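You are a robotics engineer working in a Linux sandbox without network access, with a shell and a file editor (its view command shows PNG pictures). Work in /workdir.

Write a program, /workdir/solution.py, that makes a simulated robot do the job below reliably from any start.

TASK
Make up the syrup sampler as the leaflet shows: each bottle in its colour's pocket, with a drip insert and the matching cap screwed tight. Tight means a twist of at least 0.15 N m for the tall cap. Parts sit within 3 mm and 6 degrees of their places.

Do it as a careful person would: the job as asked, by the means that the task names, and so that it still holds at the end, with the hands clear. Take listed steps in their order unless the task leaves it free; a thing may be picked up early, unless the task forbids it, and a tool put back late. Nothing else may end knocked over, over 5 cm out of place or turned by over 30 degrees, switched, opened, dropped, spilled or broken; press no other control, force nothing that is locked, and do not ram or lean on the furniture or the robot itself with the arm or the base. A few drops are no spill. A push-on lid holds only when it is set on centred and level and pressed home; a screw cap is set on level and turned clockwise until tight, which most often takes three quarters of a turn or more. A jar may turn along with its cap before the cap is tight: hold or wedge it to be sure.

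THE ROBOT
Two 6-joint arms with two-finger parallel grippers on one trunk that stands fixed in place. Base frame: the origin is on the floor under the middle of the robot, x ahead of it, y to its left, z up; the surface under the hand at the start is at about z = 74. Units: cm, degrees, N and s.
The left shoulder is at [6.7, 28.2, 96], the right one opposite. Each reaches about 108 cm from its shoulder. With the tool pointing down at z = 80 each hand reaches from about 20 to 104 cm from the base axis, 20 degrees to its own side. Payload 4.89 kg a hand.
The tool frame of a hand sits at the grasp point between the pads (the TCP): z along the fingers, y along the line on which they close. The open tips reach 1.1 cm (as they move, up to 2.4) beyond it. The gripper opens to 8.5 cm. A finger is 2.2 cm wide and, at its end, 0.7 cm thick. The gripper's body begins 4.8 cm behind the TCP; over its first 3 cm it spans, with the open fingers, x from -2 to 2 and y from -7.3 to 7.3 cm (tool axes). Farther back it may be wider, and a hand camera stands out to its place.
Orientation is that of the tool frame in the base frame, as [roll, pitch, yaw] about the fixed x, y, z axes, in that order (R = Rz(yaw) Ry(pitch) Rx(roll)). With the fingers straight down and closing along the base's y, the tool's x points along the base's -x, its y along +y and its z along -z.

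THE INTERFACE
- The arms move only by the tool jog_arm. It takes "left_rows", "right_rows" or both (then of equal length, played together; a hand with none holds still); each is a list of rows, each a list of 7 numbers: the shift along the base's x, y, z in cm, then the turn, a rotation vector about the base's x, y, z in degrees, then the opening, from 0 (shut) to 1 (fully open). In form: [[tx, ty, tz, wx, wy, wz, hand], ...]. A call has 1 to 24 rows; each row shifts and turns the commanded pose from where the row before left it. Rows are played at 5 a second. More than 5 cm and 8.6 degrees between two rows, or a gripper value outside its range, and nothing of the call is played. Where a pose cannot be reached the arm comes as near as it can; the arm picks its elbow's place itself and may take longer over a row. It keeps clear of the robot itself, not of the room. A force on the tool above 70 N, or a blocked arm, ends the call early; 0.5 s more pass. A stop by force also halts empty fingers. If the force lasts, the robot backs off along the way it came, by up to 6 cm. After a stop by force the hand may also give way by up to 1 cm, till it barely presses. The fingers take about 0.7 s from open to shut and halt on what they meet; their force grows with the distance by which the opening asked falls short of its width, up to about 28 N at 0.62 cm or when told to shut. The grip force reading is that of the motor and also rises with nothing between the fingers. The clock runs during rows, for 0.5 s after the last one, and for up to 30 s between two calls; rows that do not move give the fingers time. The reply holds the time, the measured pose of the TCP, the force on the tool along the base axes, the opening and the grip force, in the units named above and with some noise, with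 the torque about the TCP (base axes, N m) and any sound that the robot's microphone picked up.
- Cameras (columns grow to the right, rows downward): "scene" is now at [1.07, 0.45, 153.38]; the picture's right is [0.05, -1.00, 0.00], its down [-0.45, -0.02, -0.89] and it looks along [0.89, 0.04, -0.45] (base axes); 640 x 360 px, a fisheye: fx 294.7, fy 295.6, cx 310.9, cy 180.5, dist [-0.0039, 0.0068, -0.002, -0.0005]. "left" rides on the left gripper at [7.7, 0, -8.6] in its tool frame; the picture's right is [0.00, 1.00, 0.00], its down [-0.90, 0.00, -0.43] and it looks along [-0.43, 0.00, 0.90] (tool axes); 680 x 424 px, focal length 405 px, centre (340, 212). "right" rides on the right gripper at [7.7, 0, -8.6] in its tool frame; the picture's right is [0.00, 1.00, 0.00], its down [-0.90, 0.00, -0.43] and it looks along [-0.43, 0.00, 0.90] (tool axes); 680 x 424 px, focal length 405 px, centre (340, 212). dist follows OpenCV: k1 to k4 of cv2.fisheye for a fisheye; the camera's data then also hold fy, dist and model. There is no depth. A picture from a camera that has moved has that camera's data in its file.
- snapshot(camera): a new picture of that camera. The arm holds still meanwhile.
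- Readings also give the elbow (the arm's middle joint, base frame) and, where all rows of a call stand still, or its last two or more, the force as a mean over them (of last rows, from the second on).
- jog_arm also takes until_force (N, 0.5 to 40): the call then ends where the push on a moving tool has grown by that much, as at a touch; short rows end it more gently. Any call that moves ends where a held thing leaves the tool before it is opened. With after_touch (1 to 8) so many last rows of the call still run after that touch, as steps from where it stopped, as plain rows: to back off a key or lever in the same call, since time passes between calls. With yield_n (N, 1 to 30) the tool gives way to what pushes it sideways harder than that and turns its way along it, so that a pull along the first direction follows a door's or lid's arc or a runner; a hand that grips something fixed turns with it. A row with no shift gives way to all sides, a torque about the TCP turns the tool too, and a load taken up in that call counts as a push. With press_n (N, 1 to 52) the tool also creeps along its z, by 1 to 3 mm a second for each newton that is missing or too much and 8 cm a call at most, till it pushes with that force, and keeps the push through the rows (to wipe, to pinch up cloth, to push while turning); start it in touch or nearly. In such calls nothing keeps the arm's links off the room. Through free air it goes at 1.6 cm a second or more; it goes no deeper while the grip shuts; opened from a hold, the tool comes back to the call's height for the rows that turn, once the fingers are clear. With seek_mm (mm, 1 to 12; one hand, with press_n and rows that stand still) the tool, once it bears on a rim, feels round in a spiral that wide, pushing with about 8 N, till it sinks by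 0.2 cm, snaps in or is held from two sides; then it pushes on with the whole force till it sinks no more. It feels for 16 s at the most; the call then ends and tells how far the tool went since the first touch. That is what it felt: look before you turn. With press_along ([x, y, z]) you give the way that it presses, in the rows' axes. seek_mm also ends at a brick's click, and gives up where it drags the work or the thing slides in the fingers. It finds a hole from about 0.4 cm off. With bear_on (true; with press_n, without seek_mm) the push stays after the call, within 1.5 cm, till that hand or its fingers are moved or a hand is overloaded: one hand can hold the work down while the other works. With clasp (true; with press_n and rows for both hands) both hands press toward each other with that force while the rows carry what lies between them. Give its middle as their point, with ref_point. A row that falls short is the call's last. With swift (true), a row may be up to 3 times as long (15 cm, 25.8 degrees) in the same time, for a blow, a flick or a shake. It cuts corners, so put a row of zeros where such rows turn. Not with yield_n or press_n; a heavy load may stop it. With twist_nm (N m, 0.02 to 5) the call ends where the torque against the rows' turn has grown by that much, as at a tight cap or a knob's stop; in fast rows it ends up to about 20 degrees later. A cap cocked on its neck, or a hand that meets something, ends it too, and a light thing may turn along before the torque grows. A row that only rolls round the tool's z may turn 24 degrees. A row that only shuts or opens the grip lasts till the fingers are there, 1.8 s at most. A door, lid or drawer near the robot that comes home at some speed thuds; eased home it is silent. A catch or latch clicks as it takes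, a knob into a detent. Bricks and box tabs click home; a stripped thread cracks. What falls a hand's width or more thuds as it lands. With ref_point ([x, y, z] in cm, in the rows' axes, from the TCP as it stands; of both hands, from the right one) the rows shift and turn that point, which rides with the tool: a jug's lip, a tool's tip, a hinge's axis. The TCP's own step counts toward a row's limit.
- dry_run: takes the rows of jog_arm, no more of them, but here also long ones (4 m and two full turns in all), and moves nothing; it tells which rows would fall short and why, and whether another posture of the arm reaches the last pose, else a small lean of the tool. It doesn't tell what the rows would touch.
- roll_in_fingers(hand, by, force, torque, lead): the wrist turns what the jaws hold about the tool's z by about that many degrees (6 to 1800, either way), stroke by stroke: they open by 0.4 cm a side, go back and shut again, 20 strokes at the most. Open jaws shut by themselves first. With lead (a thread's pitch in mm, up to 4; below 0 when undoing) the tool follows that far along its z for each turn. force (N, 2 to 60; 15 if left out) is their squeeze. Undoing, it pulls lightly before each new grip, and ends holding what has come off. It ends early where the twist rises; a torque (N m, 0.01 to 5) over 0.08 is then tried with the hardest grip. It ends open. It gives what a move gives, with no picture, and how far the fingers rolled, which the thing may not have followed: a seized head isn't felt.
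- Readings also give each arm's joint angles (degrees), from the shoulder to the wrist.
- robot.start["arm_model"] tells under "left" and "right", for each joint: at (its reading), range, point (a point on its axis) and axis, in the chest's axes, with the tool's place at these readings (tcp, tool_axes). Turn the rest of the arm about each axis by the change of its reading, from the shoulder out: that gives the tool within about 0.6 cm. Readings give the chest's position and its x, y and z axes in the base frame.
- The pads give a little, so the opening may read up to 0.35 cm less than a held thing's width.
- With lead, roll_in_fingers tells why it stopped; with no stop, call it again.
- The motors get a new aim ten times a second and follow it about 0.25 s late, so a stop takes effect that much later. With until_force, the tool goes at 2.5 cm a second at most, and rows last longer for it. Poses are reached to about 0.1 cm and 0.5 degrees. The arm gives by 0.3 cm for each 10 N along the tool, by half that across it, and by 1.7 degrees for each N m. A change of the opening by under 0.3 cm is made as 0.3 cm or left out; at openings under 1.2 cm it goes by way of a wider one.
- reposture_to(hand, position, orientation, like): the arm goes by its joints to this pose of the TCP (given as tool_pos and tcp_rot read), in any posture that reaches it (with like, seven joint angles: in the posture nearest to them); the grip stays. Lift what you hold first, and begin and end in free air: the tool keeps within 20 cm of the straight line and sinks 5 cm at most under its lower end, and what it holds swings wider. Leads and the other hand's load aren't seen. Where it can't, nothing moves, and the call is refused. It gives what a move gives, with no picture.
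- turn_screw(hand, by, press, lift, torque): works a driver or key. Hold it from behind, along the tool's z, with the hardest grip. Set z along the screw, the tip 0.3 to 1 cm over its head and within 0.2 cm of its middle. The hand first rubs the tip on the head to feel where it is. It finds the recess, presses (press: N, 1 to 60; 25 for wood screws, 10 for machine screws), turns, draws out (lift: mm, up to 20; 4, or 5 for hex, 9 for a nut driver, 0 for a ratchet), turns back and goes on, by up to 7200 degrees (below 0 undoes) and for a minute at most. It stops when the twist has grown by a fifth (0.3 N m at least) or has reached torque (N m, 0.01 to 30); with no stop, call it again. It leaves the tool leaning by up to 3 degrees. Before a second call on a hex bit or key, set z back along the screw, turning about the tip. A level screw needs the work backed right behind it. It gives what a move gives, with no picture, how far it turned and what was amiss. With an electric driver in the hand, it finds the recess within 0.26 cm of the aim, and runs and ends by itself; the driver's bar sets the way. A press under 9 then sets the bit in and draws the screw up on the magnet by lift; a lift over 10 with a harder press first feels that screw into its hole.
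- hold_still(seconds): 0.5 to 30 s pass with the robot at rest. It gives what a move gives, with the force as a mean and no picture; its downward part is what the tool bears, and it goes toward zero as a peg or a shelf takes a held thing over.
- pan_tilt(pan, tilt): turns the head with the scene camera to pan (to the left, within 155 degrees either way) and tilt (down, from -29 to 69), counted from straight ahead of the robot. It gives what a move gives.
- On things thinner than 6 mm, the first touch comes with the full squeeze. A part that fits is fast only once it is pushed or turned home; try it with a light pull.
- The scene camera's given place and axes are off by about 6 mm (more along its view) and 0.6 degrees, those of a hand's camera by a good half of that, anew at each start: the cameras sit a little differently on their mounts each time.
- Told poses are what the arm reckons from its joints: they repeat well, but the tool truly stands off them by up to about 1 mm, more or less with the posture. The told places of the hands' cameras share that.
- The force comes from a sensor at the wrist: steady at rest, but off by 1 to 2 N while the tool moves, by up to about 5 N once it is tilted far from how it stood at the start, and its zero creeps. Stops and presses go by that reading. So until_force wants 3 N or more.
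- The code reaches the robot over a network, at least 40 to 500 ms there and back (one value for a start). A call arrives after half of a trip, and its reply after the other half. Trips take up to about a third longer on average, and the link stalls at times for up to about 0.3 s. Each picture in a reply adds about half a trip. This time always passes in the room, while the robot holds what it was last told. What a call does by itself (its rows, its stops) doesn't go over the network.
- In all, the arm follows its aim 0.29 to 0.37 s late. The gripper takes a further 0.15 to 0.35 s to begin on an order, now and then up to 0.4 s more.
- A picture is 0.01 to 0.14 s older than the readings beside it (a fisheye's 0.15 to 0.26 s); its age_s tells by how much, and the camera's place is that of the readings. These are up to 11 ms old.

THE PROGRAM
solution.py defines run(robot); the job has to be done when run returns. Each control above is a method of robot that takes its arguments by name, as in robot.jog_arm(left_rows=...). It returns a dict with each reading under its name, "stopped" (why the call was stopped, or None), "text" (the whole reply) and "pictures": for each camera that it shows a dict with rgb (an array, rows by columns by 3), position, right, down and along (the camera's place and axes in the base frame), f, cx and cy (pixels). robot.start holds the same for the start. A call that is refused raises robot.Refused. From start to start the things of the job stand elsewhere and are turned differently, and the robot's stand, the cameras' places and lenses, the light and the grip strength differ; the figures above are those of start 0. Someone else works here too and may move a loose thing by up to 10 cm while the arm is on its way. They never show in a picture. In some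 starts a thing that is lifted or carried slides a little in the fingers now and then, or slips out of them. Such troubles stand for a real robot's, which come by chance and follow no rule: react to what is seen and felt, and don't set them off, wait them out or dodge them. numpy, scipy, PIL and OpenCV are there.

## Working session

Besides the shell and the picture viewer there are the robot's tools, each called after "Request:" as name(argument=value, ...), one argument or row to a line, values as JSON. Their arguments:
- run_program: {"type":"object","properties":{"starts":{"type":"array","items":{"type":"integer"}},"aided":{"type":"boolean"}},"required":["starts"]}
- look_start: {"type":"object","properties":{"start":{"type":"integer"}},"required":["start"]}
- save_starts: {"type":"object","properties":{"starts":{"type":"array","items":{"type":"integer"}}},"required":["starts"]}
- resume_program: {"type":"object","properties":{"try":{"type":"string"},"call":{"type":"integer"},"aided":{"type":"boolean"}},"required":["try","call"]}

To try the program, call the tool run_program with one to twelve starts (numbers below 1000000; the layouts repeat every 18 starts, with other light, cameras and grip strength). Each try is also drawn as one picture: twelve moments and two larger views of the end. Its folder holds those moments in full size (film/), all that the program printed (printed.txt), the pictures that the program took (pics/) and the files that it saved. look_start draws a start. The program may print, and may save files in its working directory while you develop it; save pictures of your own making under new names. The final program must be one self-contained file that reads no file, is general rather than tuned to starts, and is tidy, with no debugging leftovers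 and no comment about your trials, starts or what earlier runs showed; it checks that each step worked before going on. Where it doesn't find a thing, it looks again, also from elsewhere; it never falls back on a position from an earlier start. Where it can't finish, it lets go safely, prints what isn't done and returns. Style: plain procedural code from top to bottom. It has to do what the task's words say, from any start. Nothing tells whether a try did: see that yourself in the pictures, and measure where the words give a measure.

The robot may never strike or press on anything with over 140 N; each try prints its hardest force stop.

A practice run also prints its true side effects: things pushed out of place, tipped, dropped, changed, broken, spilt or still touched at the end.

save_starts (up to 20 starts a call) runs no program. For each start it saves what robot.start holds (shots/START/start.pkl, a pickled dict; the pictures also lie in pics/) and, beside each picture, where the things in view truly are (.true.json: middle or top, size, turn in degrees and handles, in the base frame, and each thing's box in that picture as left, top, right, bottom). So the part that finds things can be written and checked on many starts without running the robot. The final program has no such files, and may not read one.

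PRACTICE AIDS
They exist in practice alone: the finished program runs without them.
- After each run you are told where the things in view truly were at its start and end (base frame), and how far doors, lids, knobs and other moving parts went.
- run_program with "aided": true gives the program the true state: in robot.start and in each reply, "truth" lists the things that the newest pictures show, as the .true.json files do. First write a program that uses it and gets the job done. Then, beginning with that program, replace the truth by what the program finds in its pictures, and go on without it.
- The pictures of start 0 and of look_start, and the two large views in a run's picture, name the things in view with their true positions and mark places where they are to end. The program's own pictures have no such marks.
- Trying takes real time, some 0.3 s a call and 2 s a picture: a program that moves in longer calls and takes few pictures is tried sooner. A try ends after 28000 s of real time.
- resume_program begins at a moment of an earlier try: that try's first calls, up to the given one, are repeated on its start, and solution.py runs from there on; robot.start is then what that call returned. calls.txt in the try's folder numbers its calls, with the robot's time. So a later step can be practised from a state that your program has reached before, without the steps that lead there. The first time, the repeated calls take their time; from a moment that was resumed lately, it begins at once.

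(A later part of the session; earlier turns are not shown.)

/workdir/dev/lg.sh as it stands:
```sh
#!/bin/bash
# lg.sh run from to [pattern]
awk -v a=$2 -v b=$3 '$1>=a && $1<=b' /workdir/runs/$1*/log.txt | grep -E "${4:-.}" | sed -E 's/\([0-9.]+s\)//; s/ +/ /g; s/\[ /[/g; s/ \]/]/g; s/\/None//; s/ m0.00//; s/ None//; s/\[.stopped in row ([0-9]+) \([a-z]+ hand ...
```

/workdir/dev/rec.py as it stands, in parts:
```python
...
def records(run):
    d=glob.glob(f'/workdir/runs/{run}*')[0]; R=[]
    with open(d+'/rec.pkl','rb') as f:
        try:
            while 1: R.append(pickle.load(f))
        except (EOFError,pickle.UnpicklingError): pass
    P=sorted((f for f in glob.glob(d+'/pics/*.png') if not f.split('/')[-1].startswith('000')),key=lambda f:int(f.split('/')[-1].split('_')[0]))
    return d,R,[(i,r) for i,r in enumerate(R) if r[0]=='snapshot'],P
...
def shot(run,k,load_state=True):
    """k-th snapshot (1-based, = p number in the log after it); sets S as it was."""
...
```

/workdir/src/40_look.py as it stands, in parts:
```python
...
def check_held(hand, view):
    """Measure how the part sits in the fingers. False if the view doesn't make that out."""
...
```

Request:
run_program(
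  starts=[108,109,110,111,112,113,114,115,116,117,118,119],
  aided=true,
)

```text
start 108: the program ran to its end; ended at 1207 s after 570 calls; force stops 0; side effects: none; picture: runs/015_start108/film.png
truly, at the start (base frame, cm): sampler caddy middle [72.0, 13.7, 75.7], turned -29.0 degrees; square vanilla bottle middle [74.5, 45.2, 79.1], turned 28.0 degrees; drip insert middle [71.9, -22.7, 76.0], turned -152.0 degrees; square cherry bottle middle [72.5, 58.6, 79.1], turned 58.0 degrees; drip insert middle [72.1, -3.4, 76.0], turned -118.0 degrees; square mint bottle middle [82.6, 42.6, 79.1], turned -59.0 degrees; drip insert middle [77.4, -25.3, 75.2], turned 72.0 degrees; square lavender bottle middle [60.8, 54.8, 79.1], turned 18.0 degrees; drip insert middle [57.9, -3.8, 76.0], turned 27.0 degrees; square ginger bottle middle [84.0, 53.2, 79.1], turned 69.0 degrees; drip insert middle [54.8, -11.1, 76.0], turned -50.0 degrees; tall cap middle [80.7, -19.6, 76.3], turned -70.0 degrees; tall cap middle [77.0, -5.4, 76.3], turned 133.0 degrees; tall cap middle [88.8, -18.9, 75.4], turned 96.0 degrees; tall cap middle [64.7, -23.6, 76.3], turned -168.0 degrees; tall cap middle [84.5, -6.7, 76.3], turned -35.0 degrees
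truly, at the end (base frame, cm): sampler caddy middle [65.5, 11.5, 75.7], turned -29.0 degrees; square vanilla bottle middle [55.7, 16.9, 79.1], turned 148.0 degrees; square cherry bottle middle [60.6, 14.2, 79.1], turned -32.0 degrees; drip insert middle [55.7, 16.9, 83.7], turned 180.0 degrees; square mint bottle middle [65.5, 11.5, 79.1], turned -122.0 degrees; square lavender bottle middle [70.4, 8.8, 79.1], turned -32.0 degrees; drip insert middle [65.5, 11.5, 83.7], turned 138.0 degrees; square ginger bottle middle [75.3, 6.1, 79.1], turned -32.0 degrees; tall cap middle [55.7, 16.9, 83.7], turned 109.0 degrees; tall cap middle [60.6, 14.2, 83.7], turned -96.0 degrees; tall cap middle [65.5, 11.5, 83.7], turned 118.0 degrees; tall cap middle [70.4, 8.8, 83.7], turned 10.0 degrees; tall cap middle [75.3, 6.1, 83.7], turned 112.0 degrees

start 109: the program ran to its end; ended at 1416 s after 616 calls; force stops 0; side effects: none; picture: runs/015_start109/film.png
truly, at the start (base frame, cm): sampler caddy middle [72.9, 12.3, 75.7], turned -59.0 degrees; square vanilla bottle middle [77.7, 47.5, 79.1], turned 49.0 degrees; drip insert middle [85.1, -28.4, 76.0], turned -33.0 degrees; square cherry bottle middle [85.8, 35.2, 79.1], turned 148.0 degrees; drip insert middle [83.1, -7.5, 76.0], turned 66.0 degrees; square mint bottle middle [86.7, 45.8, 79.1], turned -116.0 degrees; drip insert middle [89.7, -27.1, 76.0], turned -126.0 degrees; square lavender bottle middle [65.8, 48.3, 79.1], turned 135.0 degrees; drip insert middle [76.9, -9.6, 76.0], turned -1.0 degrees; square ginger bottle middle [78.3, 36.8, 79.1], turned -140.0 degrees; drip insert middle [62.2, -20.5, 76.0], turned 9.0 degrees; tall cap middle [61.5, -25.9, 76.3], turned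 95.0 degrees; tall cap middle [74.7, -32.9, 75.4], turned 13.0 degrees; tall cap middle [73.5, -25.5, 76.3], turned 6.0 degrees; tall cap middle [67.0, -17.3, 76.3], turned 163.0 degrees; tall cap middle [61.0, -12.0, 76.3], turned 73.0 degrees
truly, at the end (base frame, cm): sampler caddy middle [69.9, 11.7, 75.7], turned -49.0 degrees; square vanilla bottle middle [62.6, 20.1, 79.1], turned 128.0 degrees; square cherry bottle middle [66.2, 15.9, 79.1], turned 128.0 degrees; drip insert middle [77.3, 3.3, 83.7], turned 162.0 degrees; square mint bottle middle [69.9, 11.7, 79.1], turned -142.0 degrees; square lavender bottle middle [73.6, 7.5, 79.1], turned -142.0 degrees; drip insert middle [62.5, 20.1, 83.7], turned 113.0 degrees; square ginger bottle middle [77.3, 3.2, 79.1], turned -52.0 degrees; drip insert middle [62.2, -20.5, 76.0], turned 9.0 degrees; tall cap middle [62.6, 20.1, 83.7], turned -139.0 degrees; tall cap middle [66.2, 15.9, 83.7], turned -94.0 degrees; tall cap middle [69.9, 11.7, 83.7], turned 178.0 degrees; tall cap middle [73.6, 7.5, 83.7], turned -41.0 degrees; tall cap middle [77.3, 3.2, 83.7], turned -117.0 degrees
Setback: the part slipped out of the fingers
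Setback: the part slipped out of the fingers
Setback: the part slipped out of the fingers

start 110: the program ran to its end; ended at 1481 s after 687 calls; force stops 0; side effects: none; picture: runs/015_start110/film.png
truly, at the start (base frame, cm): sampler caddy middle [75.9, 10.1, 75.7], turned -127.0 degrees; square vanilla bottle middle [75.8, 38.8, 79.1], turned 116.0 degrees; drip insert middle [82.8, -30.8, 76.0], turned -107.0 degrees; square cherry bottle middle [61.4, 30.0, 79.1], turned 166.0 degrees; drip insert middle [57.5, -30.4, 75.2], turned -159.0 degrees; square mint bottle middle [88.1, 41.8, 79.1], turned -144.0 degrees; drip insert middle [64.4, -32.7, 76.0], turned -161.0 degrees; square lavender bottle middle [65.3, 43.0, 79.1], turned 100.0 degrees; drip insert middle [69.7, -23.7, 76.0], turned -98.0 degrees; square ginger bottle middle [80.1, 31.1, 79.1], turned 89.0 degrees; drip insert middle [64.4, -13.7, 76.0], turned 123.0 degrees; tall cap middle [82.6, -21.9, 76.3], turned 68.0 degrees; tall cap middle [87.9, -33.1, 76.3], turned 22.0 degrees; tall cap middle [79.6, -16.6, 76.3], turned -107.0 degrees; tall cap middle [56.0, -21.8, 75.4], turned -87.0 degrees; tall cap middle [93.8, -28.3, 75.4], turned -94.0 degrees
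truly, at the end (base frame, cm): sampler caddy middle [64.1, 4.1, 75.7], turned -117.0 degrees; square vanilla bottle middle [58.9, -5.9, 79.1], turned 59.0 degrees; square cherry bottle middle [61.5, -0.9, 79.1], turned 60.0 degrees; square mint bottle middle [64.1, 4.1, 79.1], turned -121.0 degrees; square lavender bottle middle [66.6, 9.0, 79.1], turned -31.0 degrees; square ginger bottle middle [69.2, 14.0, 79.1], turned -31.0 degrees; tall cap middle [58.9, -5.9, 83.7], turned -87.0 degrees; tall cap middle [61.5, -0.9, 83.7], turned -177.0 degrees; tall cap middle [64.1, 4.1, 83.7], turned 161.0 degrees; tall cap middle [66.6, 9.0, 83.7], turned -19.0 degrees; tall cap middle [69.2, 14.0, 83.7], turned -121.0 degrees
Setback: the insert is not where it was
Setback: the part slipped out of the fingers
Setback: the cap is not to be seen in its place

start 111: the program ran to its end; ended at 1270 s after 530 calls; force stops 0; side effects: none; picture: runs/015_start111/film.png
truly, at the start (base frame, cm): sampler caddy middle [71.7, 21.3, 75.7], turned -165.0 degrees; square vanilla bottle middle [81.3, 45.9, 79.1], turned -27.0 degrees; drip insert middle [50.9, -25.3, 74.9], turned 57.0 degrees; square cherry bottle middle [92.9, 46.3, 75.8], turned 114.0 degrees; drip insert middle [70.0, -7.4, 76.0], turned -107.0 degrees; square mint bottle middle [80.2, 38.0, 79.1], turned -46.0 degrees; drip insert middle [86.9, -8.6, 75.2], turned -89.0 degrees; square lavender bottle middle [64.7, 61.6, 76.3], turned 177.0 degrees; drip insert middle [74.2, -22.7, 76.0], turned 96.0 degrees; square ginger bottle middle [71.0, 45.5, 79.1], turned -56.0 degrees; drip insert middle [81.0, -21.1, 76.0], turned 123.0 degrees; tall cap middle [64.4, -20.9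, 76.3], turned -173.0 degrees; tall cap middle [78.7, -26.6, 76.3], turned 79.0 degrees; tall cap middle [88.9, -16.0, 75.4], turned -83.0 degrees; tall cap middle [51.0, -22.9, 75.4], turned -85.0 degrees; tall cap middle [72.7, -28.2, 76.3], turned 5.0 degrees
truly, at the end (base frame, cm): sampler caddy middle [64.1, 13.0, 75.7], turned 154.0 degrees; square vanilla bottle middle [54.1, 17.8, 79.1], turned -116.0 degrees; drip insert middle [50.9, -25.3, 74.9], turned 57.0 degrees; square cherry bottle middle [92.9, 46.3, 75.8], turned 114.0 degrees; square mint bottle middle [64.2, 12.9, 79.1], turned -116.0 degrees; square lavender bottle middle [64.7, 61.6, 76.3], turned 177.0 degrees; square ginger bottle middle [74.3, 8.1, 79.1], turned -116.0 degrees; tall cap middle [64.4, -20.9, 76.3], turned -173.0 degrees; tall cap middle [78.7, -26.6, 76.3], turned 79.0 degrees; tall cap middle [88.9, -16.0, 75.4], turned -83.0 degrees; tall cap middle [51.0, -22.9, 75.4], turned -85.0 degrees; tall cap middle [72.7, -28.2, 76.3], turned 5.0 degrees
Setback: the caddy is no longer where it was
Setback: the bottle can not be grasped where it is
Setback: the bottle can not be grasped where it is
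Setback: the bottle can not be grasped where it is
Setback: the bottle can not be grasped where it is
Setback: the bottle can not be grasped where it is
Setback: the bottle can not be grasped where it is
Setback: the bottle can not be grasped where it is
Setback: the bottle can not be grasped where it is
Setback: the bottle can not be grasped where it is
Setback: the bottle can not be grasped where it is
Setback: the bottle can not be grasped where it is
Setback: the bottle can not be grasped where it is
Setback: the bottle can not be grasped where it is
Setback: the bottle can not be grasped where it is
Setback: the bottle can not be grasped where it is
Setback: the bottle can not be grasped where it is
Setback: the bottle can not be grasped where it is
Setback: the bottle can not be grasped where it is
Setback: the bottle can not be grasped where it is
Setback: the bottle can not be grasped where it is
Setback: the bottle can not be grasped where it is
Setback: the bottle can not be grasped where it is
Setback: the bottle can not be grasped where it is
Setback: the bottle can not be grasped where it is
Setback: the bottle can not be grasped where it is
Setback: the bottle can not be grasped where it is
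Setback: the bottle can not be grasped where it is
Setback: the bottle can not be grasped where it is
Setback: the bottle can not be grasped where it is
Setback: the bottle can not be grasped where it is
Not done: the bottle of pocket 2
Not done: the bottle of pocket 4
Not done: the insert of pocket 1
Not done: the insert of pocket 2
Not done: the insert of pocket 3
Not done: the insert of pocket 4
Not done: the insert of pocket 5
Not done: the cap of pocket 1
Not done: the cap of pocket 2
Not done: the cap of pocket 3
Not done: the cap of pocket 4
Not done: the cap of pocket 5

start 112: the program ran to its end; ended at 1171 s after 600 calls; force stops 0; side effects: none; picture: runs/015_start112/film.png
truly, at the start (base frame, cm): sampler caddy middle [80.8, 11.7, 75.7], turned 151.0 degrees; square vanilla bottle middle [82.0, 49.2, 79.1], turned -58.0 degrees; drip insert middle [85.1, -16.5, 76.0], turned 94.0 degrees; square cherry bottle middle [80.6, 34.6, 79.1], turned -116.0 degrees; drip insert middle [62.1, -23.6, 74.9], turned -99.0 degrees; square mint bottle middle [94.3, 48.9, 79.1], turned -129.0 degrees; drip insert middle [78.7, -7.6, 76.0], turned 75.0 degrees; square lavender bottle middle [67.4, 48.0, 79.1], turned -96.0 degrees; drip insert middle [92.4, -7.4, 76.0], turned -70.0 degrees; square ginger bottle middle [82.4, 41.0, 79.1], turned 60.0 degrees; drip insert middle [65.3, -11.9, 76.0], turned -8.0 degrees; tall cap middle [61.8, -18.5, 75.4], turned 83.0 degrees; tall cap middle [94.6, -15.4, 76.3], turned 96.0 degrees; tall cap middle [84.4, -7.5, 76.3], turned 96.0 degrees; tall cap middle [74.6, -16.5, 76.3], turned -20.0 degrees; tall cap middle [63.1, -7.0, 76.0], turned -59.0 degrees
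truly, at the end (base frame, cm): sampler caddy middle [71.6, 10.0, 75.7], turned 131.0 degrees; square vanilla bottle middle [64.2, 18.4, 79.1], turned 38.0 degrees; square cherry bottle middle [67.9, 14.2, 79.1], turned -142.0 degrees; square mint bottle middle [71.6, 10.0, 79.1], turned -52.0 degrees; drip insert middle [64.2, 18.4, 83.7], turned 159.0 degrees; square lavender bottle middle [75.2, 5.8, 79.1], turned -142.0 degrees; square ginger bottle middle [78.9, 1.6, 79.1], turned 128.0 degrees; tall cap middle [64.2, 18.4, 83.7], turned -85.0 degrees; tall cap middle [67.9, 14.2, 83.7], turned -110.0 degrees; tall cap middle [71.6, 10.0, 83.7], turned -77.0 degrees; tall cap middle [75.2, 5.8, 83.7], turned 108.0 degrees; tall cap middle [78.9, 1.6, 83.7], turned 133.0 degrees

start 113: the program ran to its end; ended at 1453 s after 638 calls; force stops 0; side effects: none; picture: runs/015_start113/film.png
truly, at the start (base frame, cm): sampler caddy middle [85.1, -1.2, 75.7], turned -31.0 degrees; square vanilla bottle middle [86.5, 28.5, 79.1], turned -179.0 degrees; square cherry bottle middle [67.2, 46.5, 75.8], turned 169.0 degrees; square mint bottle middle [93.4, 23.0, 79.1], turned -44.0 degrees; drip insert middle [66.4, -40.0, 76.0], turned -86.0 degrees; square lavender bottle middle [82.6, 18.7, 79.1], turned -134.0 degrees; drip insert middle [87.3, -30.9, 76.0], turned 158.0 degrees; square ginger bottle middle [86.8, 33.9, 79.1], turned -4.0 degrees; drip insert middle [82.0, -21.5, 75.0], turned 4.0 degrees; tall cap middle [70.5, -23.3, 76.3], turned 98.0 degrees; tall cap middle [80.9, -42.7, 76.3], turned -90.0 degrees; tall cap middle [96.0, -20.3, 75.4], turned -27.0 degrees; tall cap middle [91.9, -47.9, 75.4], turned -9.0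 degrees; tall cap middle [71.9, -33.0, 76.3], turned -1.0 degrees; bottle board middle [81.1, 29.5, 74.4], turned -90.0 degrees; cap board middle [80.0, -33.8, 74.9], turned -89.0 degrees
truly, at the end (base frame, cm): sampler caddy middle [68.5, 1.1, 75.7], turned -71.0 degrees; square vanilla bottle middle [64.9, 11.7, 79.1], turned -74.0 degrees; square cherry bottle middle [66.7, 6.4, 79.1], turned 106.0 degrees; square mint bottle middle [68.5, 1.1, 79.1], turned -74.0 degrees; square lavender bottle middle [70.3, -4.2, 79.1], turned -74.0 degrees; square ginger bottle middle [72.1, -9.5, 79.1], turned 16.0 degrees; tall cap middle [64.9, 11.7, 83.7], turned -82.0 degrees; tall cap middle [66.7, 6.4, 83.7], turned 88.0 degrees; tall cap middle [68.5, 1.1, 83.7], turned 117.0 degrees; tall cap middle [70.3, -4.2, 83.7], turned 163.0 degrees; tall cap middle [72.1, -9.5, 83.7], turned 161.0 degrees

start 114: the program ran to its end; ended at 1393 s after 593 calls; force stops 0; side effects: none; picture: runs/015_start114/film.png
truly, at the start (base frame, cm): sampler caddy middle [75.5, 12.7, 75.7], turned -13.0 degrees; square vanilla bottle middle [89.7, 45.9, 79.1], turned -112.0 degrees; drip insert middle [76.1, -18.8, 76.0], turned -168.0 degrees; square cherry bottle middle [69.4, 42.1, 79.1], turned -63.0 degrees; drip insert middle [64.0, -7.6, 76.0], turned -36.0 degrees; square mint bottle middle [87.2, 40.5, 79.1], turned 0.0 degrees; drip insert middle [61.2, -16.3, 76.0], turned -159.0 degrees; square lavender bottle middle [78.9, 54.3, 79.1], turned 82.0 degrees; drip insert middle [87.2, -14.2, 76.0], turned 117.0 degrees; square ginger bottle middle [78.5, 40.1, 79.1], turned 167.0 degrees; drip insert middle [91.7, -10.9, 75.2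], turned -78.0 degrees; tall cap middle [74.2, -27.8, 76.3], turned -74.0 degrees; tall cap middle [79.0, -7.8, 76.3], turned -136.0 degrees; tall cap middle [83.5, -4.5, 75.4], turned 3.0 degrees; tall cap middle [82.2, -15.7, 76.3], turned -84.0 degrees; tall cap middle [67.7, -21.3, 76.3], turned -166.0 degrees
truly, at the end (base frame, cm): sampler caddy middle [68.5, 8.5, 75.7], turned -34.0 degrees; square vanilla bottle middle [59.2, 14.7, 79.1], turned -37.0 degrees; square cherry bottle middle [63.9, 11.6, 79.1], turned 53.0 degrees; drip insert middle [77.8, 2.2, 83.7], turned -141.0 degrees; square mint bottle middle [68.5, 8.5, 79.1], turned -37.0 degrees; square lavender bottle middle [73.2, 5.4, 79.1], turned 53.0 degrees; square ginger bottle middle [77.8, 2.2, 79.1], turned 143.0 degrees; tall cap middle [59.2, 14.7, 83.7], turned 114.0 degrees; tall cap middle [63.9, 11.6, 83.7], turned -10.0 degrees; tall cap middle [68.5, 8.5, 83.7], turned -137.0 degrees; tall cap middle [73.2, 5.4, 83.7], turned 117.0 degrees; tall cap middle [77.8, 2.2, 83.7], turned 9.0 degrees
Setback: the insert is not where it was

start 115: the program ran to its end; ended at 1762 s after 740 calls; force stops 0; side effects: none; picture: runs/015_start115/film.png
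truly, at the start (base frame, cm): sampler caddy middle [76.5, -1.7, 75.7], turned 68.0 degrees; square vanilla bottle middle [73.6, 39.1, 79.1], turned 99.0 degrees; drip insert middle [73.9, -30.5, 76.0], turned -40.0 degrees; square cherry bottle middle [63.8, 32.3, 79.1], turned 28.0 degrees; drip insert middle [58.7, -21.4, 76.0], turned 165.0 degrees; square mint bottle middle [81.0, 33.2, 79.1], turned -178.0 degrees; drip insert middle [65.6, -34.0, 76.0], turned 80.0 degrees; square lavender bottle middle [67.3, 42.3, 79.1], turned -69.0 degrees; drip insert middle [85.8, -28.4, 76.0], turned 122.0 degrees; square ginger bottle middle [75.3, 30.6, 79.1], turned -69.0 degrees; drip insert middle [72.6, -39.5, 76.0], turned -51.0 degrees; tall cap middle [56.5, -33.1, 76.3], turned 141.0 degrees; tall cap middle [89.7, -22.2, 75.4], turned 103.0 degrees; tall cap middle [69.5, -17.2, 75.4], turned 8.0 degrees; tall cap middle [89.6, -35.7, 75.4], turned 93.0 degrees; tall cap middle [80.6, -37.7, 76.3], turned 43.0 degrees
truly, at the end (base frame, cm): sampler caddy middle [66.9, -2.2, 75.7], turned 67.0 degrees; square vanilla bottle middle [62.5, -12.5, 79.1], turned -26.0 degrees; square cherry bottle middle [64.7, -7.3, 79.1], turned 64.0 degrees; square mint bottle middle [66.9, -2.2, 79.1], turned 64.0 degrees; square lavender bottle middle [69.0, 3.0, 79.1], turned -25.0 degrees; square ginger bottle middle [71.2, 8.2, 79.1], turned -116.0 degrees; tall cap middle [62.5, -12.5, 83.7], turned -66.0 degrees; tall cap middle [64.7, -7.3, 83.7], turned -24.0 degrees; tall cap middle [66.9, -2.2, 83.7], turned 124.0 degrees; tall cap middle [69.0, 3.0, 83.7], turned 70.0 degrees; tall cap middle [71.2, 8.2, 83.7], turned -151.0 degrees
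Setback: the part slipped out of the fingers
Setback: the bottle is not to be seen in its place

start 116: the program ran to its end; ended at 1367 s after 654 calls; force stops 0; side effects: none; picture: runs/015_start116/film.png
truly, at the start (base frame, cm): sampler caddy middle [73.2, 12.1, 75.7], turned -3.0 degrees; square vanilla bottle middle [72.8, 39.7, 79.1], turned -13.0 degrees; drip insert middle [61.2, -36.3, 74.9], turned 126.0 degrees; square cherry bottle middle [65.8, 45.4, 79.1], turned -18.0 degrees; drip insert middle [56.5, -32.4, 76.0], turned -94.0 degrees; square mint bottle middle [84.6, 42.9, 79.1], turned -16.0 degrees; drip insert middle [62.1, -21.1, 76.0], turned 143.0 degrees; square lavender bottle middle [59.7, 42.3, 79.1], turned 166.0 degrees; drip insert middle [84.9, -37.4, 74.9], turned -39.0 degrees; square ginger bottle middle [72.4, 31.0, 79.1], turned 48.0 degrees; drip insert middle [79.5, -24.0, 76.0], turned 115.0 degrees; tall cap middle [72.7, -12.5, 76.3], turned 70.0 degrees; tall cap middle [66.0, -9.7, 75.4], turned 2.0 degrees; tall cap middle [73.7, -21.9, 76.3], turned -166.0 degrees; tall cap middle [77.6, -13.5, 76.3], turned -77.0 degrees; tall cap middle [59.7, -14.8, 76.3], turned 37.0 degrees
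truly, at the end (base frame, cm): sampler caddy middle [64.0, 7.0, 75.7], turned -3.0 degrees; square vanilla bottle middle [52.8, 7.6, 79.1], turned 173.0 degrees; square cherry bottle middle [58.4, 7.3, 79.1], turned 173.0 degrees; square mint bottle middle [64.0, 7.0, 79.1], turned 173.0 degrees; square lavender bottle middle [69.6, 6.7, 79.1], turned -7.0 degrees; tall cap middle [52.8, 7.6, 83.7], turned -133.0 degrees; tall cap middle [58.4, 7.3, 83.7], turned -92.0 degrees; tall cap middle [64.0, 7.0, 83.7], turned -38.0 degrees; tall cap middle [69.6, 6.7, 83.7], turned 95.0 degrees; tall cap middle [75.2, 6.3, 83.7], turned 121.0 degrees
Setback: the part slipped out of the fingers
Setback: the cap is not to be seen in its place

start 117: the program did not end by itself; ended at 313 s after 144 calls; force stops 0; side effects: sa cherry is still touched; picture: runs/015_start117/film.png
truly, at the start (base frame, cm): sampler caddy middle [79.6, 2.6, 75.7], turned -22.0 degrees; square vanilla bottle middle [81.7, 39.1, 79.1], turned 61.0 degrees; drip insert middle [63.9, -37.5, 76.0], turned 136.0 degrees; square cherry bottle middle [66.8, 35.8, 79.1], turned 32.0 degrees; drip insert middle [92.0, -38.1, 76.0], turned 12.0 degrees; square mint bottle middle [91.9, 26.2, 79.1], turned 136.0 degrees; drip insert middle [74.5, -29.9, 76.0], turned 37.0 degrees; square lavender bottle middle [75.2, 35.5, 79.1], turned -95.0 degrees; drip insert middle [91.1, -25.9, 76.0], turned -169.0 degrees; square ginger bottle middle [81.5, 32.7, 79.1], turned 148.0 degrees; drip insert middle [78.2, -37.7, 76.0], turned 110.0 degrees; tall cap middle [77.7, -14.1, 75.4], turned -10.0 degrees; tall cap middle [89.3, -18.4, 76.3], turned 167.0 degrees; tall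 cap middle [63.3, -14.9, 75.4], turned 38.0 degrees; tall cap middle [73.2, -17.7, 76.3], turned -146.0 degrees; tall cap middle [81.3, -29.0, 76.3], turned 160.0 degrees
truly, at the end (base frame, cm): sampler caddy middle [70.1, 4.0, 75.7], turned -61.0 degrees; square vanilla bottle middle [81.7, 39.1, 79.1], turned 61.0 degrees; drip insert middle [63.9, -37.5, 76.0], turned 136.0 degrees; square cherry bottle middle [67.5, 8.9, 91.3], turned 119.0 degrees; drip insert middle [92.0, -38.1, 76.0], turned 12.0 degrees; square mint bottle middle [70.1, 3.9, 79.1], turned 119.0 degrees; drip insert middle [74.5, -29.9, 76.0], turned 37.0 degrees; square lavender bottle middle [75.2, 35.5, 79.1], turned -95.0 degrees; square ginger bottle middle [81.5, 32.7, 79.1], turned 148.0 degrees; drip insert middle [78.2, -37.7, 76.0], turned 110.0 degrees; tall cap middle [77.7, -14.1, 75.4], turned -10.0 degrees; tall cap middle [89.3, -18.4, 76.3], turned 167.0 degrees; tall cap middle [63.3, -14.9, 75.4], turned 38.0 degrees; tall cap middle [73.2, -17.7, 76.3], turned -146.0 degrees; tall cap middle [81.3, -29.0, 76.3], turned 160.0 degrees; bottle board middle [81.1, 34.2, 74.4], turned -91.0 degrees
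Setback: the caddy is no longer where it was

start 118: the program ran to its end; ended at 1134 s after 576 calls; force stops 0; side effects: none; picture: runs/015_start118/film.png
truly, at the start (base frame, cm): sampler caddy middle [77.8, 3.2, 75.7], turned 37.0 degrees; square vanilla bottle middle [86.1, 32.5, 79.1], turned -11.0 degrees; drip insert middle [73.0, -36.7, 76.0], turned 74.0 degrees; square cherry bottle middle [65.1, 35.3, 79.1], turned 27.0 degrees; drip insert middle [84.5, -37.7, 76.0], turned -6.0 degrees; square mint bottle middle [82.9, 25.9, 79.1], turned -111.0 degrees; drip insert middle [66.0, -23.6, 76.0], turned 66.0 degrees; square lavender bottle middle [83.7, 49.2, 75.8], turned 14.0 degrees; drip insert middle [60.9, -37.0, 76.0], turned -138.0 degrees; square ginger bottle middle [78.6, 32.8, 79.1], turned 32.0 degrees; drip insert middle [70.2, -16.8, 76.0], turned -159.0 degrees; tall cap middle [90.4, -27.0, 76.3], turned -122.0 degrees; tall cap middle [74.2, -29.8, 76.3], turned -55.0 degrees; tall cap middle [82.0, -26.9, 76.3], turned 136.0 degrees; tall cap middle [61.7, -31.1, 76.3], turned 17.0 degrees; tall cap middle [90.2, -37.0, 76.3], turned 75.0 degrees
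truly, at the end (base frame, cm): sampler caddy middle [68.6, -3.4, 75.7], turned 26.0 degrees; square vanilla bottle middle [58.6, -8.4, 79.1], turned -157.0 degrees; square cherry bottle middle [63.6, -5.9, 79.1], turned 23.0 degrees; square mint bottle middle [68.6, -3.4, 79.1], turned -157.0 degrees; square lavender bottle middle [73.6, -0.9, 79.1], turned 113.0 degrees; square ginger bottle middle [78.7, 1.6, 79.1], turned 23.0 degrees; drip insert middle [78.7, 1.5, 83.7], turned -72.0 degrees; tall cap middle [58.6, -8.4, 83.7], turned 34.0 degrees; tall cap middle [63.6, -5.9, 83.7], turned 103.0 degrees; tall cap middle [68.6, -3.4, 83.7], turned -65.0 degrees; tall cap middle [73.6, -0.9, 83.7], turned 173.0 degrees; tall cap middle [78.7, 1.6, 83.7], turned -114.0 degrees

start 119: the program ran to its end; ended at 1420 s after 604 calls; force stops 0; side effects: none; picture: runs/015_start119/film.png
truly, at the start (base frame, cm): sampler caddy middle [82.9, 2.8, 75.7], turned 146.0 degrees; square vanilla bottle middle [84.7, 35.5, 79.1], turned -166.0 degrees; drip insert middle [70.6, -29.1, 76.0], turned -27.0 degrees; square cherry bottle middle [67.8, 38.6, 79.1], turned -72.0 degrees; drip insert middle [90.2, -23.9, 76.0], turned 179.0 degrees; square mint bottle middle [86.5, 26.5, 79.1], turned 11.0 degrees; drip insert middle [62.9, -38.2, 75.2], turned -84.0 degrees; square lavender bottle middle [74.4, 31.0, 79.1], turned 11.0 degrees; drip insert middle [77.6, -19.1, 76.0], turned 11.0 degrees; square ginger bottle middle [91.7, 33.7, 79.1], turned -154.0 degrees; drip insert middle [88.2, -33.0, 76.0], turned -55.0 degrees; tall cap middle [92.1, -42.2, 75.4], turned 180.0 degrees; tall cap middle [95.3, -18.3, 76.3], turned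 -131.0 degrees; tall cap middle [96.7, -25.1, 76.3], turned 94.0 degrees; tall cap middle [75.7, -31.3, 76.3], turned 3.0 degrees; tall cap middle [80.4, -36.1, 76.3], turned 142.0 degrees
truly, at the end (base frame, cm): sampler caddy middle [71.5, 7.0, 75.7], turned 125.0 degrees; square vanilla bottle middle [65.0, 16.1, 79.1], turned -58.0 degrees; square cherry bottle middle [68.2, 11.5, 79.1], turned 32.0 degrees; square mint bottle middle [71.5, 6.9, 79.1], turned 123.0 degrees; square lavender bottle middle [74.7, 2.4, 79.1], turned 122.0 degrees; drip insert middle [68.2, 11.5, 83.7], turned -60.0 degrees; square ginger bottle middle [78.0, -2.2, 79.1], turned -58.0 degrees; tall cap middle [65.0, 16.1, 83.7], turned 74.0 degrees; tall cap middle [68.2, 11.5, 83.7], turned 20.0 degrees; tall cap middle [71.5, 6.9, 83.7], turned -88.0 degrees; tall cap middle [74.7, 2.4, 83.7], turned 167.0 degrees; tall cap middle [78.0, -2.2, 83.7], turned -36.0 degrees
Setback: the part slipped out of the fingers
```

```bash
cd /workdir; tail -5 runs/015_start117/log.txt | cut -c1-250; tail -3 runs/015_start117/calls.txt; cat runs/015_start117/printed.txt; echo; dev/lg.sh 015_start109 200 420 'SETBACK|pick|examine|set_in|recover|confirm|feel|inspect'
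```

```text
 132 p48   291.8  pick bottle left cost 0.3 slant 0 lean 0 roll -25 open 4.9
 135 p49   299.2    creep -> 0.05 F [ 0.5 -0.1  0.4] (0.0s)
 137 p49   302.6  pick -> p [-0.    0.    6.07] axis [ 0.  0. -1.] cherry o 3.6 [err [-0.04 -0.17  2.52] tilt 0 che] (0.1s)
 138 p50   302.6  check_held -> True p [0.08 0.02 6.15] axis [-0.02 -0.   -1.  ] cherry o 3.6 [err [-0.05 -0.07  0.04] tilt 0 che] sup 0.83 (0.0s)
 138 p50   302.6  set_in 1 cherry
142 311.2 s jog_arm
143 312.4 s jog_arm
144 312.6 s snapshot
Setback: the caddy is no longer where it was

 200 p64 438.6 pick -> p [-0. 0. 6.07] [0. 0. -1.] ginger o 3.6 [err [-0.02 -0.05 2.54] tilt 0 gin] 
 201 p65 438.6 set_in 4 ginger
 217 p69 473.7 examine -> bottle/ginger [77.33 3.21 79.13] tilt 0 m0.81 [err [0.03 0.01 0.03] tilt 0 gin] off [-0.02 -0.03 0.03] 
 224 p71 498.1 inspect -> insert [83.16 -7.62 76.] tilt 0 m0.94 [err [0.06 -0.12 0.] tilt 0] was [83.08 -7.7 76.]; loose 10 
 224 p71 498.1 pick insert right cost 0.0 slant 0 lean 0 roll -0 open 2.5
 229 p72 509.9 pick -> p [-0. 0. 3.71] [0. 0. -1.] o 1.22 [err [0.04 -0.05 2.53] tilt 0] 
 230 p73 509.9 set_in 4 ginger
 244 p77 539.5 examine -> insert [77.34 3.12 83.79] tilt 0 m0.85 [err [0.04 -0.08 0.09] tilt 0] off [-0.04 0. 0.09] 
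 248 p79 548.3 inspect -> insert [76.97 -9.72 76.] tilt 0 m0.93 [err [0.07 -0.12 0.] tilt 0] was [76.92 -9.68 76.]; loose 9 
 248 p79 548.3 pick insert right cost 0.0 slant 0 lean 0 roll -0 open 2.5
 253 p80 559.8 pick -> p [-0. 0. 3.71] [0. 0. -1.] o 1.19 [err [0.07 -0.06 2.42] tilt 0] 
 254 p81 559.8 set_in 0 vanilla
 268 p85 588.7 examine -> insert [62.53 19.87 83.78] tilt 1 m0.88 [err [0.13 -0.13 0.08] tilt 0] off [-0.03 -0.04 0.08] 
 272 p87 597.6 inspect -> insert [85.12 -28.55 76.] tilt 0 m0.93 [err [0.02 -0.15 0.] tilt 0] was [85.05 -28.55 76.]; loose 8 
 272 p87 597.6 pick insert right cost 0.1 slant 0 lean 0 roll 0 open 2.5
 277 p88 609.6 pick -> p [-0. 0. 3.71] [0. 0. -1.] o 1.22 [err [0.02 -0.12 2.47] tilt 0] 
 278 p89 609.6 set_in 3 lavender
 292 p93 642.1 examine -> insert [73.7 7.38 83.8] tilt 0 m0.84 [err [0.1 -0.12 0.1] tilt 0] off [0. 0.01 0.1] 
 296 p95 650.2 inspect -> insert [89.7 -27.24 76.] tilt 0 m0.93 [err [0. -0.14 0.] tilt 0] was [89.73 -27.27 76.]; loose 7 
 296 p95 650.2 pick insert right cost 0.0 slant 0 lean 0 roll 1 open 2.5
 301 p96 662.4 pick -> p [-0. 0. 3.71] [0. 0. -1.] o 1.22 [err [0.02 -0.13 2.49] tilt 0] 
 302 p97 662.4 set_in 1 cherry
 304 p97 667.8 SETBACK the part slipped out of the fingers @ hover>travel>glide>follow
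 304 p97 667.8 recover 
 316 p102 698.1 examine -> insert [66.38 15.69 83.66] tilt 1 m0.42 [err [3.98 -4.31 -0.04] tilt 0] off [-0. -0.05 -0.04] 
 320 p104 707.2 inspect -> insert [89.82 -27.23 76.] tilt 0 m0.93 [err [0.02 -0.13 0.] tilt 0] was [89.8 -27.2 76.]; loose 7 
 320 p104 707.2 pick insert right cost 0.0 slant 0 lean 0 roll 1 open 2.5
 325 p105 719.7 pick -> p [-0. 0. 3.71] [0. 0. -1.] o 1.19 [err [0.02 -0.13 2.44] tilt 0] 
 326 p106 719.7 set_in 2 mint
 340 p110 752.0 examine -> insert [69.99 11.54 83.79] tilt 0 m0.86 [err [0.09 -0.06 0.09] tilt 0] off [-0.02 0.03 0.09] 
 344 p112 759.4 inspect -> cap/lavender [67.02 -17.4 76.35] tilt 0 m0.91 [err [0.02 -0.1 0.05] tilt 0] was [67.05 -17.32 76.35]; loose 6 
 344 p112 759.4 pick cap right cost 0.0 slant 0 lean 0 roll -5 open 4.2
 349 p113 772.1 pick -> p [-0. 0. 2.99] [0. 0. -1.] lavender o 2.86 [err [0.05 -0.12 2.54] tilt 0] 
 350 p114 772.1 set_in 3 lavender
 383 p118 857.4 examine -> cap/lavender [73.72 7.36 83.74] tilt 0 m0.93 [err [0.12 -0.14 0.04] tilt 0] off [0.04 -0.06 0.04] 
 387 p120 864.8 inspect -> cap/ginger [61.03 -12.09 76.35] tilt 0 m0.79 [err [0.03 -0.09 0.05] tilt 0] was [61.03 -12.04 76.35]; loose 5 
 387 p120 864.8 pick cap right cost 0.1 slant 0 lean 0 roll 16 open 4.2
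 392 p121 877.3 pick -> p [-0. 0. 2.99] [0. 0. -1.] ginger o 2.75 [err [0.06 -0.04 2.5] tilt 0] 
 393 p122 877.3 set_in 4 ginger
 403 p124 899.0 feel_in ->] 
```

```bash
cd /workdir; ls runs/015_start117 runs/015_start117/pics | tail -12; python3 - <<'EOF'
exec(open('/workdir/dev/rec.py').read())
d,R,N,P=records('015_start117'); print(len(R),len(N),len(P),[r[0] for r in R[-6:]])
v=shot('015_start117',len(N)); print(v['stack']); t0=time.time(); print(check_held('left',v),time.time()-t0)
EOF
for r in runs/015_*; do echo -n "${r#runs/015_start}: "; grep -E "examine ->" $r/log.txt | sed -E 's/.*-> (...).* m([0-9.]+) .*/\1\2/' | tr '\n' ' '; echo; done; ls -la --time-style=full-iso runs/015_*/log.txt | awk '{print $7,$9}'
```

```text
159_left.json
159_left.png
161_left.json
161_left.png
163_left.json
163_left.png
168_left.json
168_left.png
171_left.json
171_left.png
174_left.json
174_left.png
144 51 52 ['snapshot', 'jog_arm', 'jog_arm', 'snapshot', 'jog_arm', 'jog_arm']
['run', 'run', 'advance', 'fit_next', 'deliver', 'set_in', 'hover', 'snap', 'keep']
True 0.008604049682617188
108: bot0.76 bot0.76 bot0.81 bot0.77 bot0.77 ins0.85 ins0.83 ins0.84 ins0.88 ins0.83 cap0.93 cap0.91 cap0.93 cap0.90 cap0.84 
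109: bot0.81 bot0.73 bot0.82 bot0.74 bot0.81 ins0.85 ins0.88 ins0.84 ins0.42 ins0.86 cap0.93 cap0.94 cap0.88 cap0.95 cap0.92 
110: bot0.78 bot0.76 bot0.74 bot0.78 bot0.79 ins0.82 ins0.79 ins0.78 ins0.78 ins0.80 cap0.93 cap0.94 cap0.94 cap0.83 cap0.93 
111: bot0.79 bot0.78 bot0.78 
112: bot0.77 bot0.80 bot0.79 bot0.80 bot0.73 ins0.74 ins0.74 ins0.77 ins0.75 ins0.72 cap0.91 cap0.82 cap0.91 cap0.91 cap0.92 
113: bot0.80 bot0.79 bot0.80 bot0.75 bot0.73 ins0.80 ins0.80 ins0.82 ins0.80 ins0.79 cap0.93 cap0.93 cap0.93 cap0.95 cap0.88 
114: bot0.73 bot0.76 bot0.76 bot0.75 bot0.70 ins0.86 ins0.84 ins0.86 ins0.88 ins0.85 cap0.95 cap0.93 cap0.93 cap0.90 cap0.87 
115: bot0.79 bot0.77 bot0.78 bot0.76 bot0.80 ins0.84 ins0.82 ins0.79 ins0.77 ins0.79 cap0.94 cap0.94 cap0.94 cap0.95 cap0.83 
116: bot0.74 bot0.79 bot0.75 bot0.75 bot0.72 ins0.82 ins0.85 ins0.87 ins0.79 ins0.83 cap0.92 cap0.86 cap0.91 cap0.93 cap0.90 
117: bot0.78 
118: bot0.72 bot0.72 bot0.71 bot0.81 bot0.79 ins0.79 ins0.78 ins0.77 ins0.78 ins0.80 cap0.89 cap0.92 cap0.83 cap0.94 cap0.92 
119: bot0.77 bot0.78 bot0.79 bot0.81 bot0.78 ins0.81 ins0.81 ins0.78 ins0.80 ins0.77 cap0.93 cap0.95 cap0.87 cap0.92 cap0.95 
08:29:40.547864062 runs/015_start108/log.txt
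08:34:49.607877098 runs/015_start109/log.txt
08:34:58.932084931 runs/015_start110/log.txt
08:26:43.175856581 runs/015_start111/log.txt
08:29:45.055864252 runs/015_start112/log.txt
08:35:55.443879874 runs/015_start113/log.txt
08:33:22.319873416 runs/015_start114/log.txt
08:41:10.698833219 runs/015_start115/log.txt
08:32:13.611921795 runs/015_start116/log.txt
08:05:30.747802912 runs/015_start117/log.txt
08:29:12.096075765 runs/015_start118/log.txt
08:36:15.463880719 runs/015_start119/log.txt
```

```bash
cd /workdir; free -m; cat /sys/fs/cgroup/memory.max /sys/fs/cgroup/memory.peak /sys/fs/cgroup/memory.events 2>&1; dmesg 2>/dev/null | tail -5; df -h /workdir | tail -1; du -sh runs; ps aux --sort=-rss | head -5 | cut -c1-200
```

```text
               total        used        free      shared  buff/cache   available
Mem:            3984         367        3528          13         316        3617
Swap:              0           0           0
cat: /sys/fs/cgroup/memory.max: No such file or directory
cat: /sys/fs/cgroup/memory.peak: No such file or directory
cat: /sys/fs/cgroup/memory.events: No such file or directory
/dev/vda        252G  3.6G   78G   5% /
1.7G	runs
USER       PID %CPU %MEM    VSZ   RSS TTY      STAT START   TIME COMMAND
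root         1  0.2  0.3  65540 13368 ?        S<Ll 00:35   1:23 /process_api --firecracker-init --addr 0.0.0.0:2024 --max-ws-buffer-size 32768 --block-local-connections --log-vsock-port 5002 --contro
agent     9111  0.0  0.1   7112  4236 ?        R    09:08   0:00 ps aux --sort=-rss
agent      449  0.0  0.0   6196  3712 ?        Ss   00:35   0:00 bash /dev/fd/3
```

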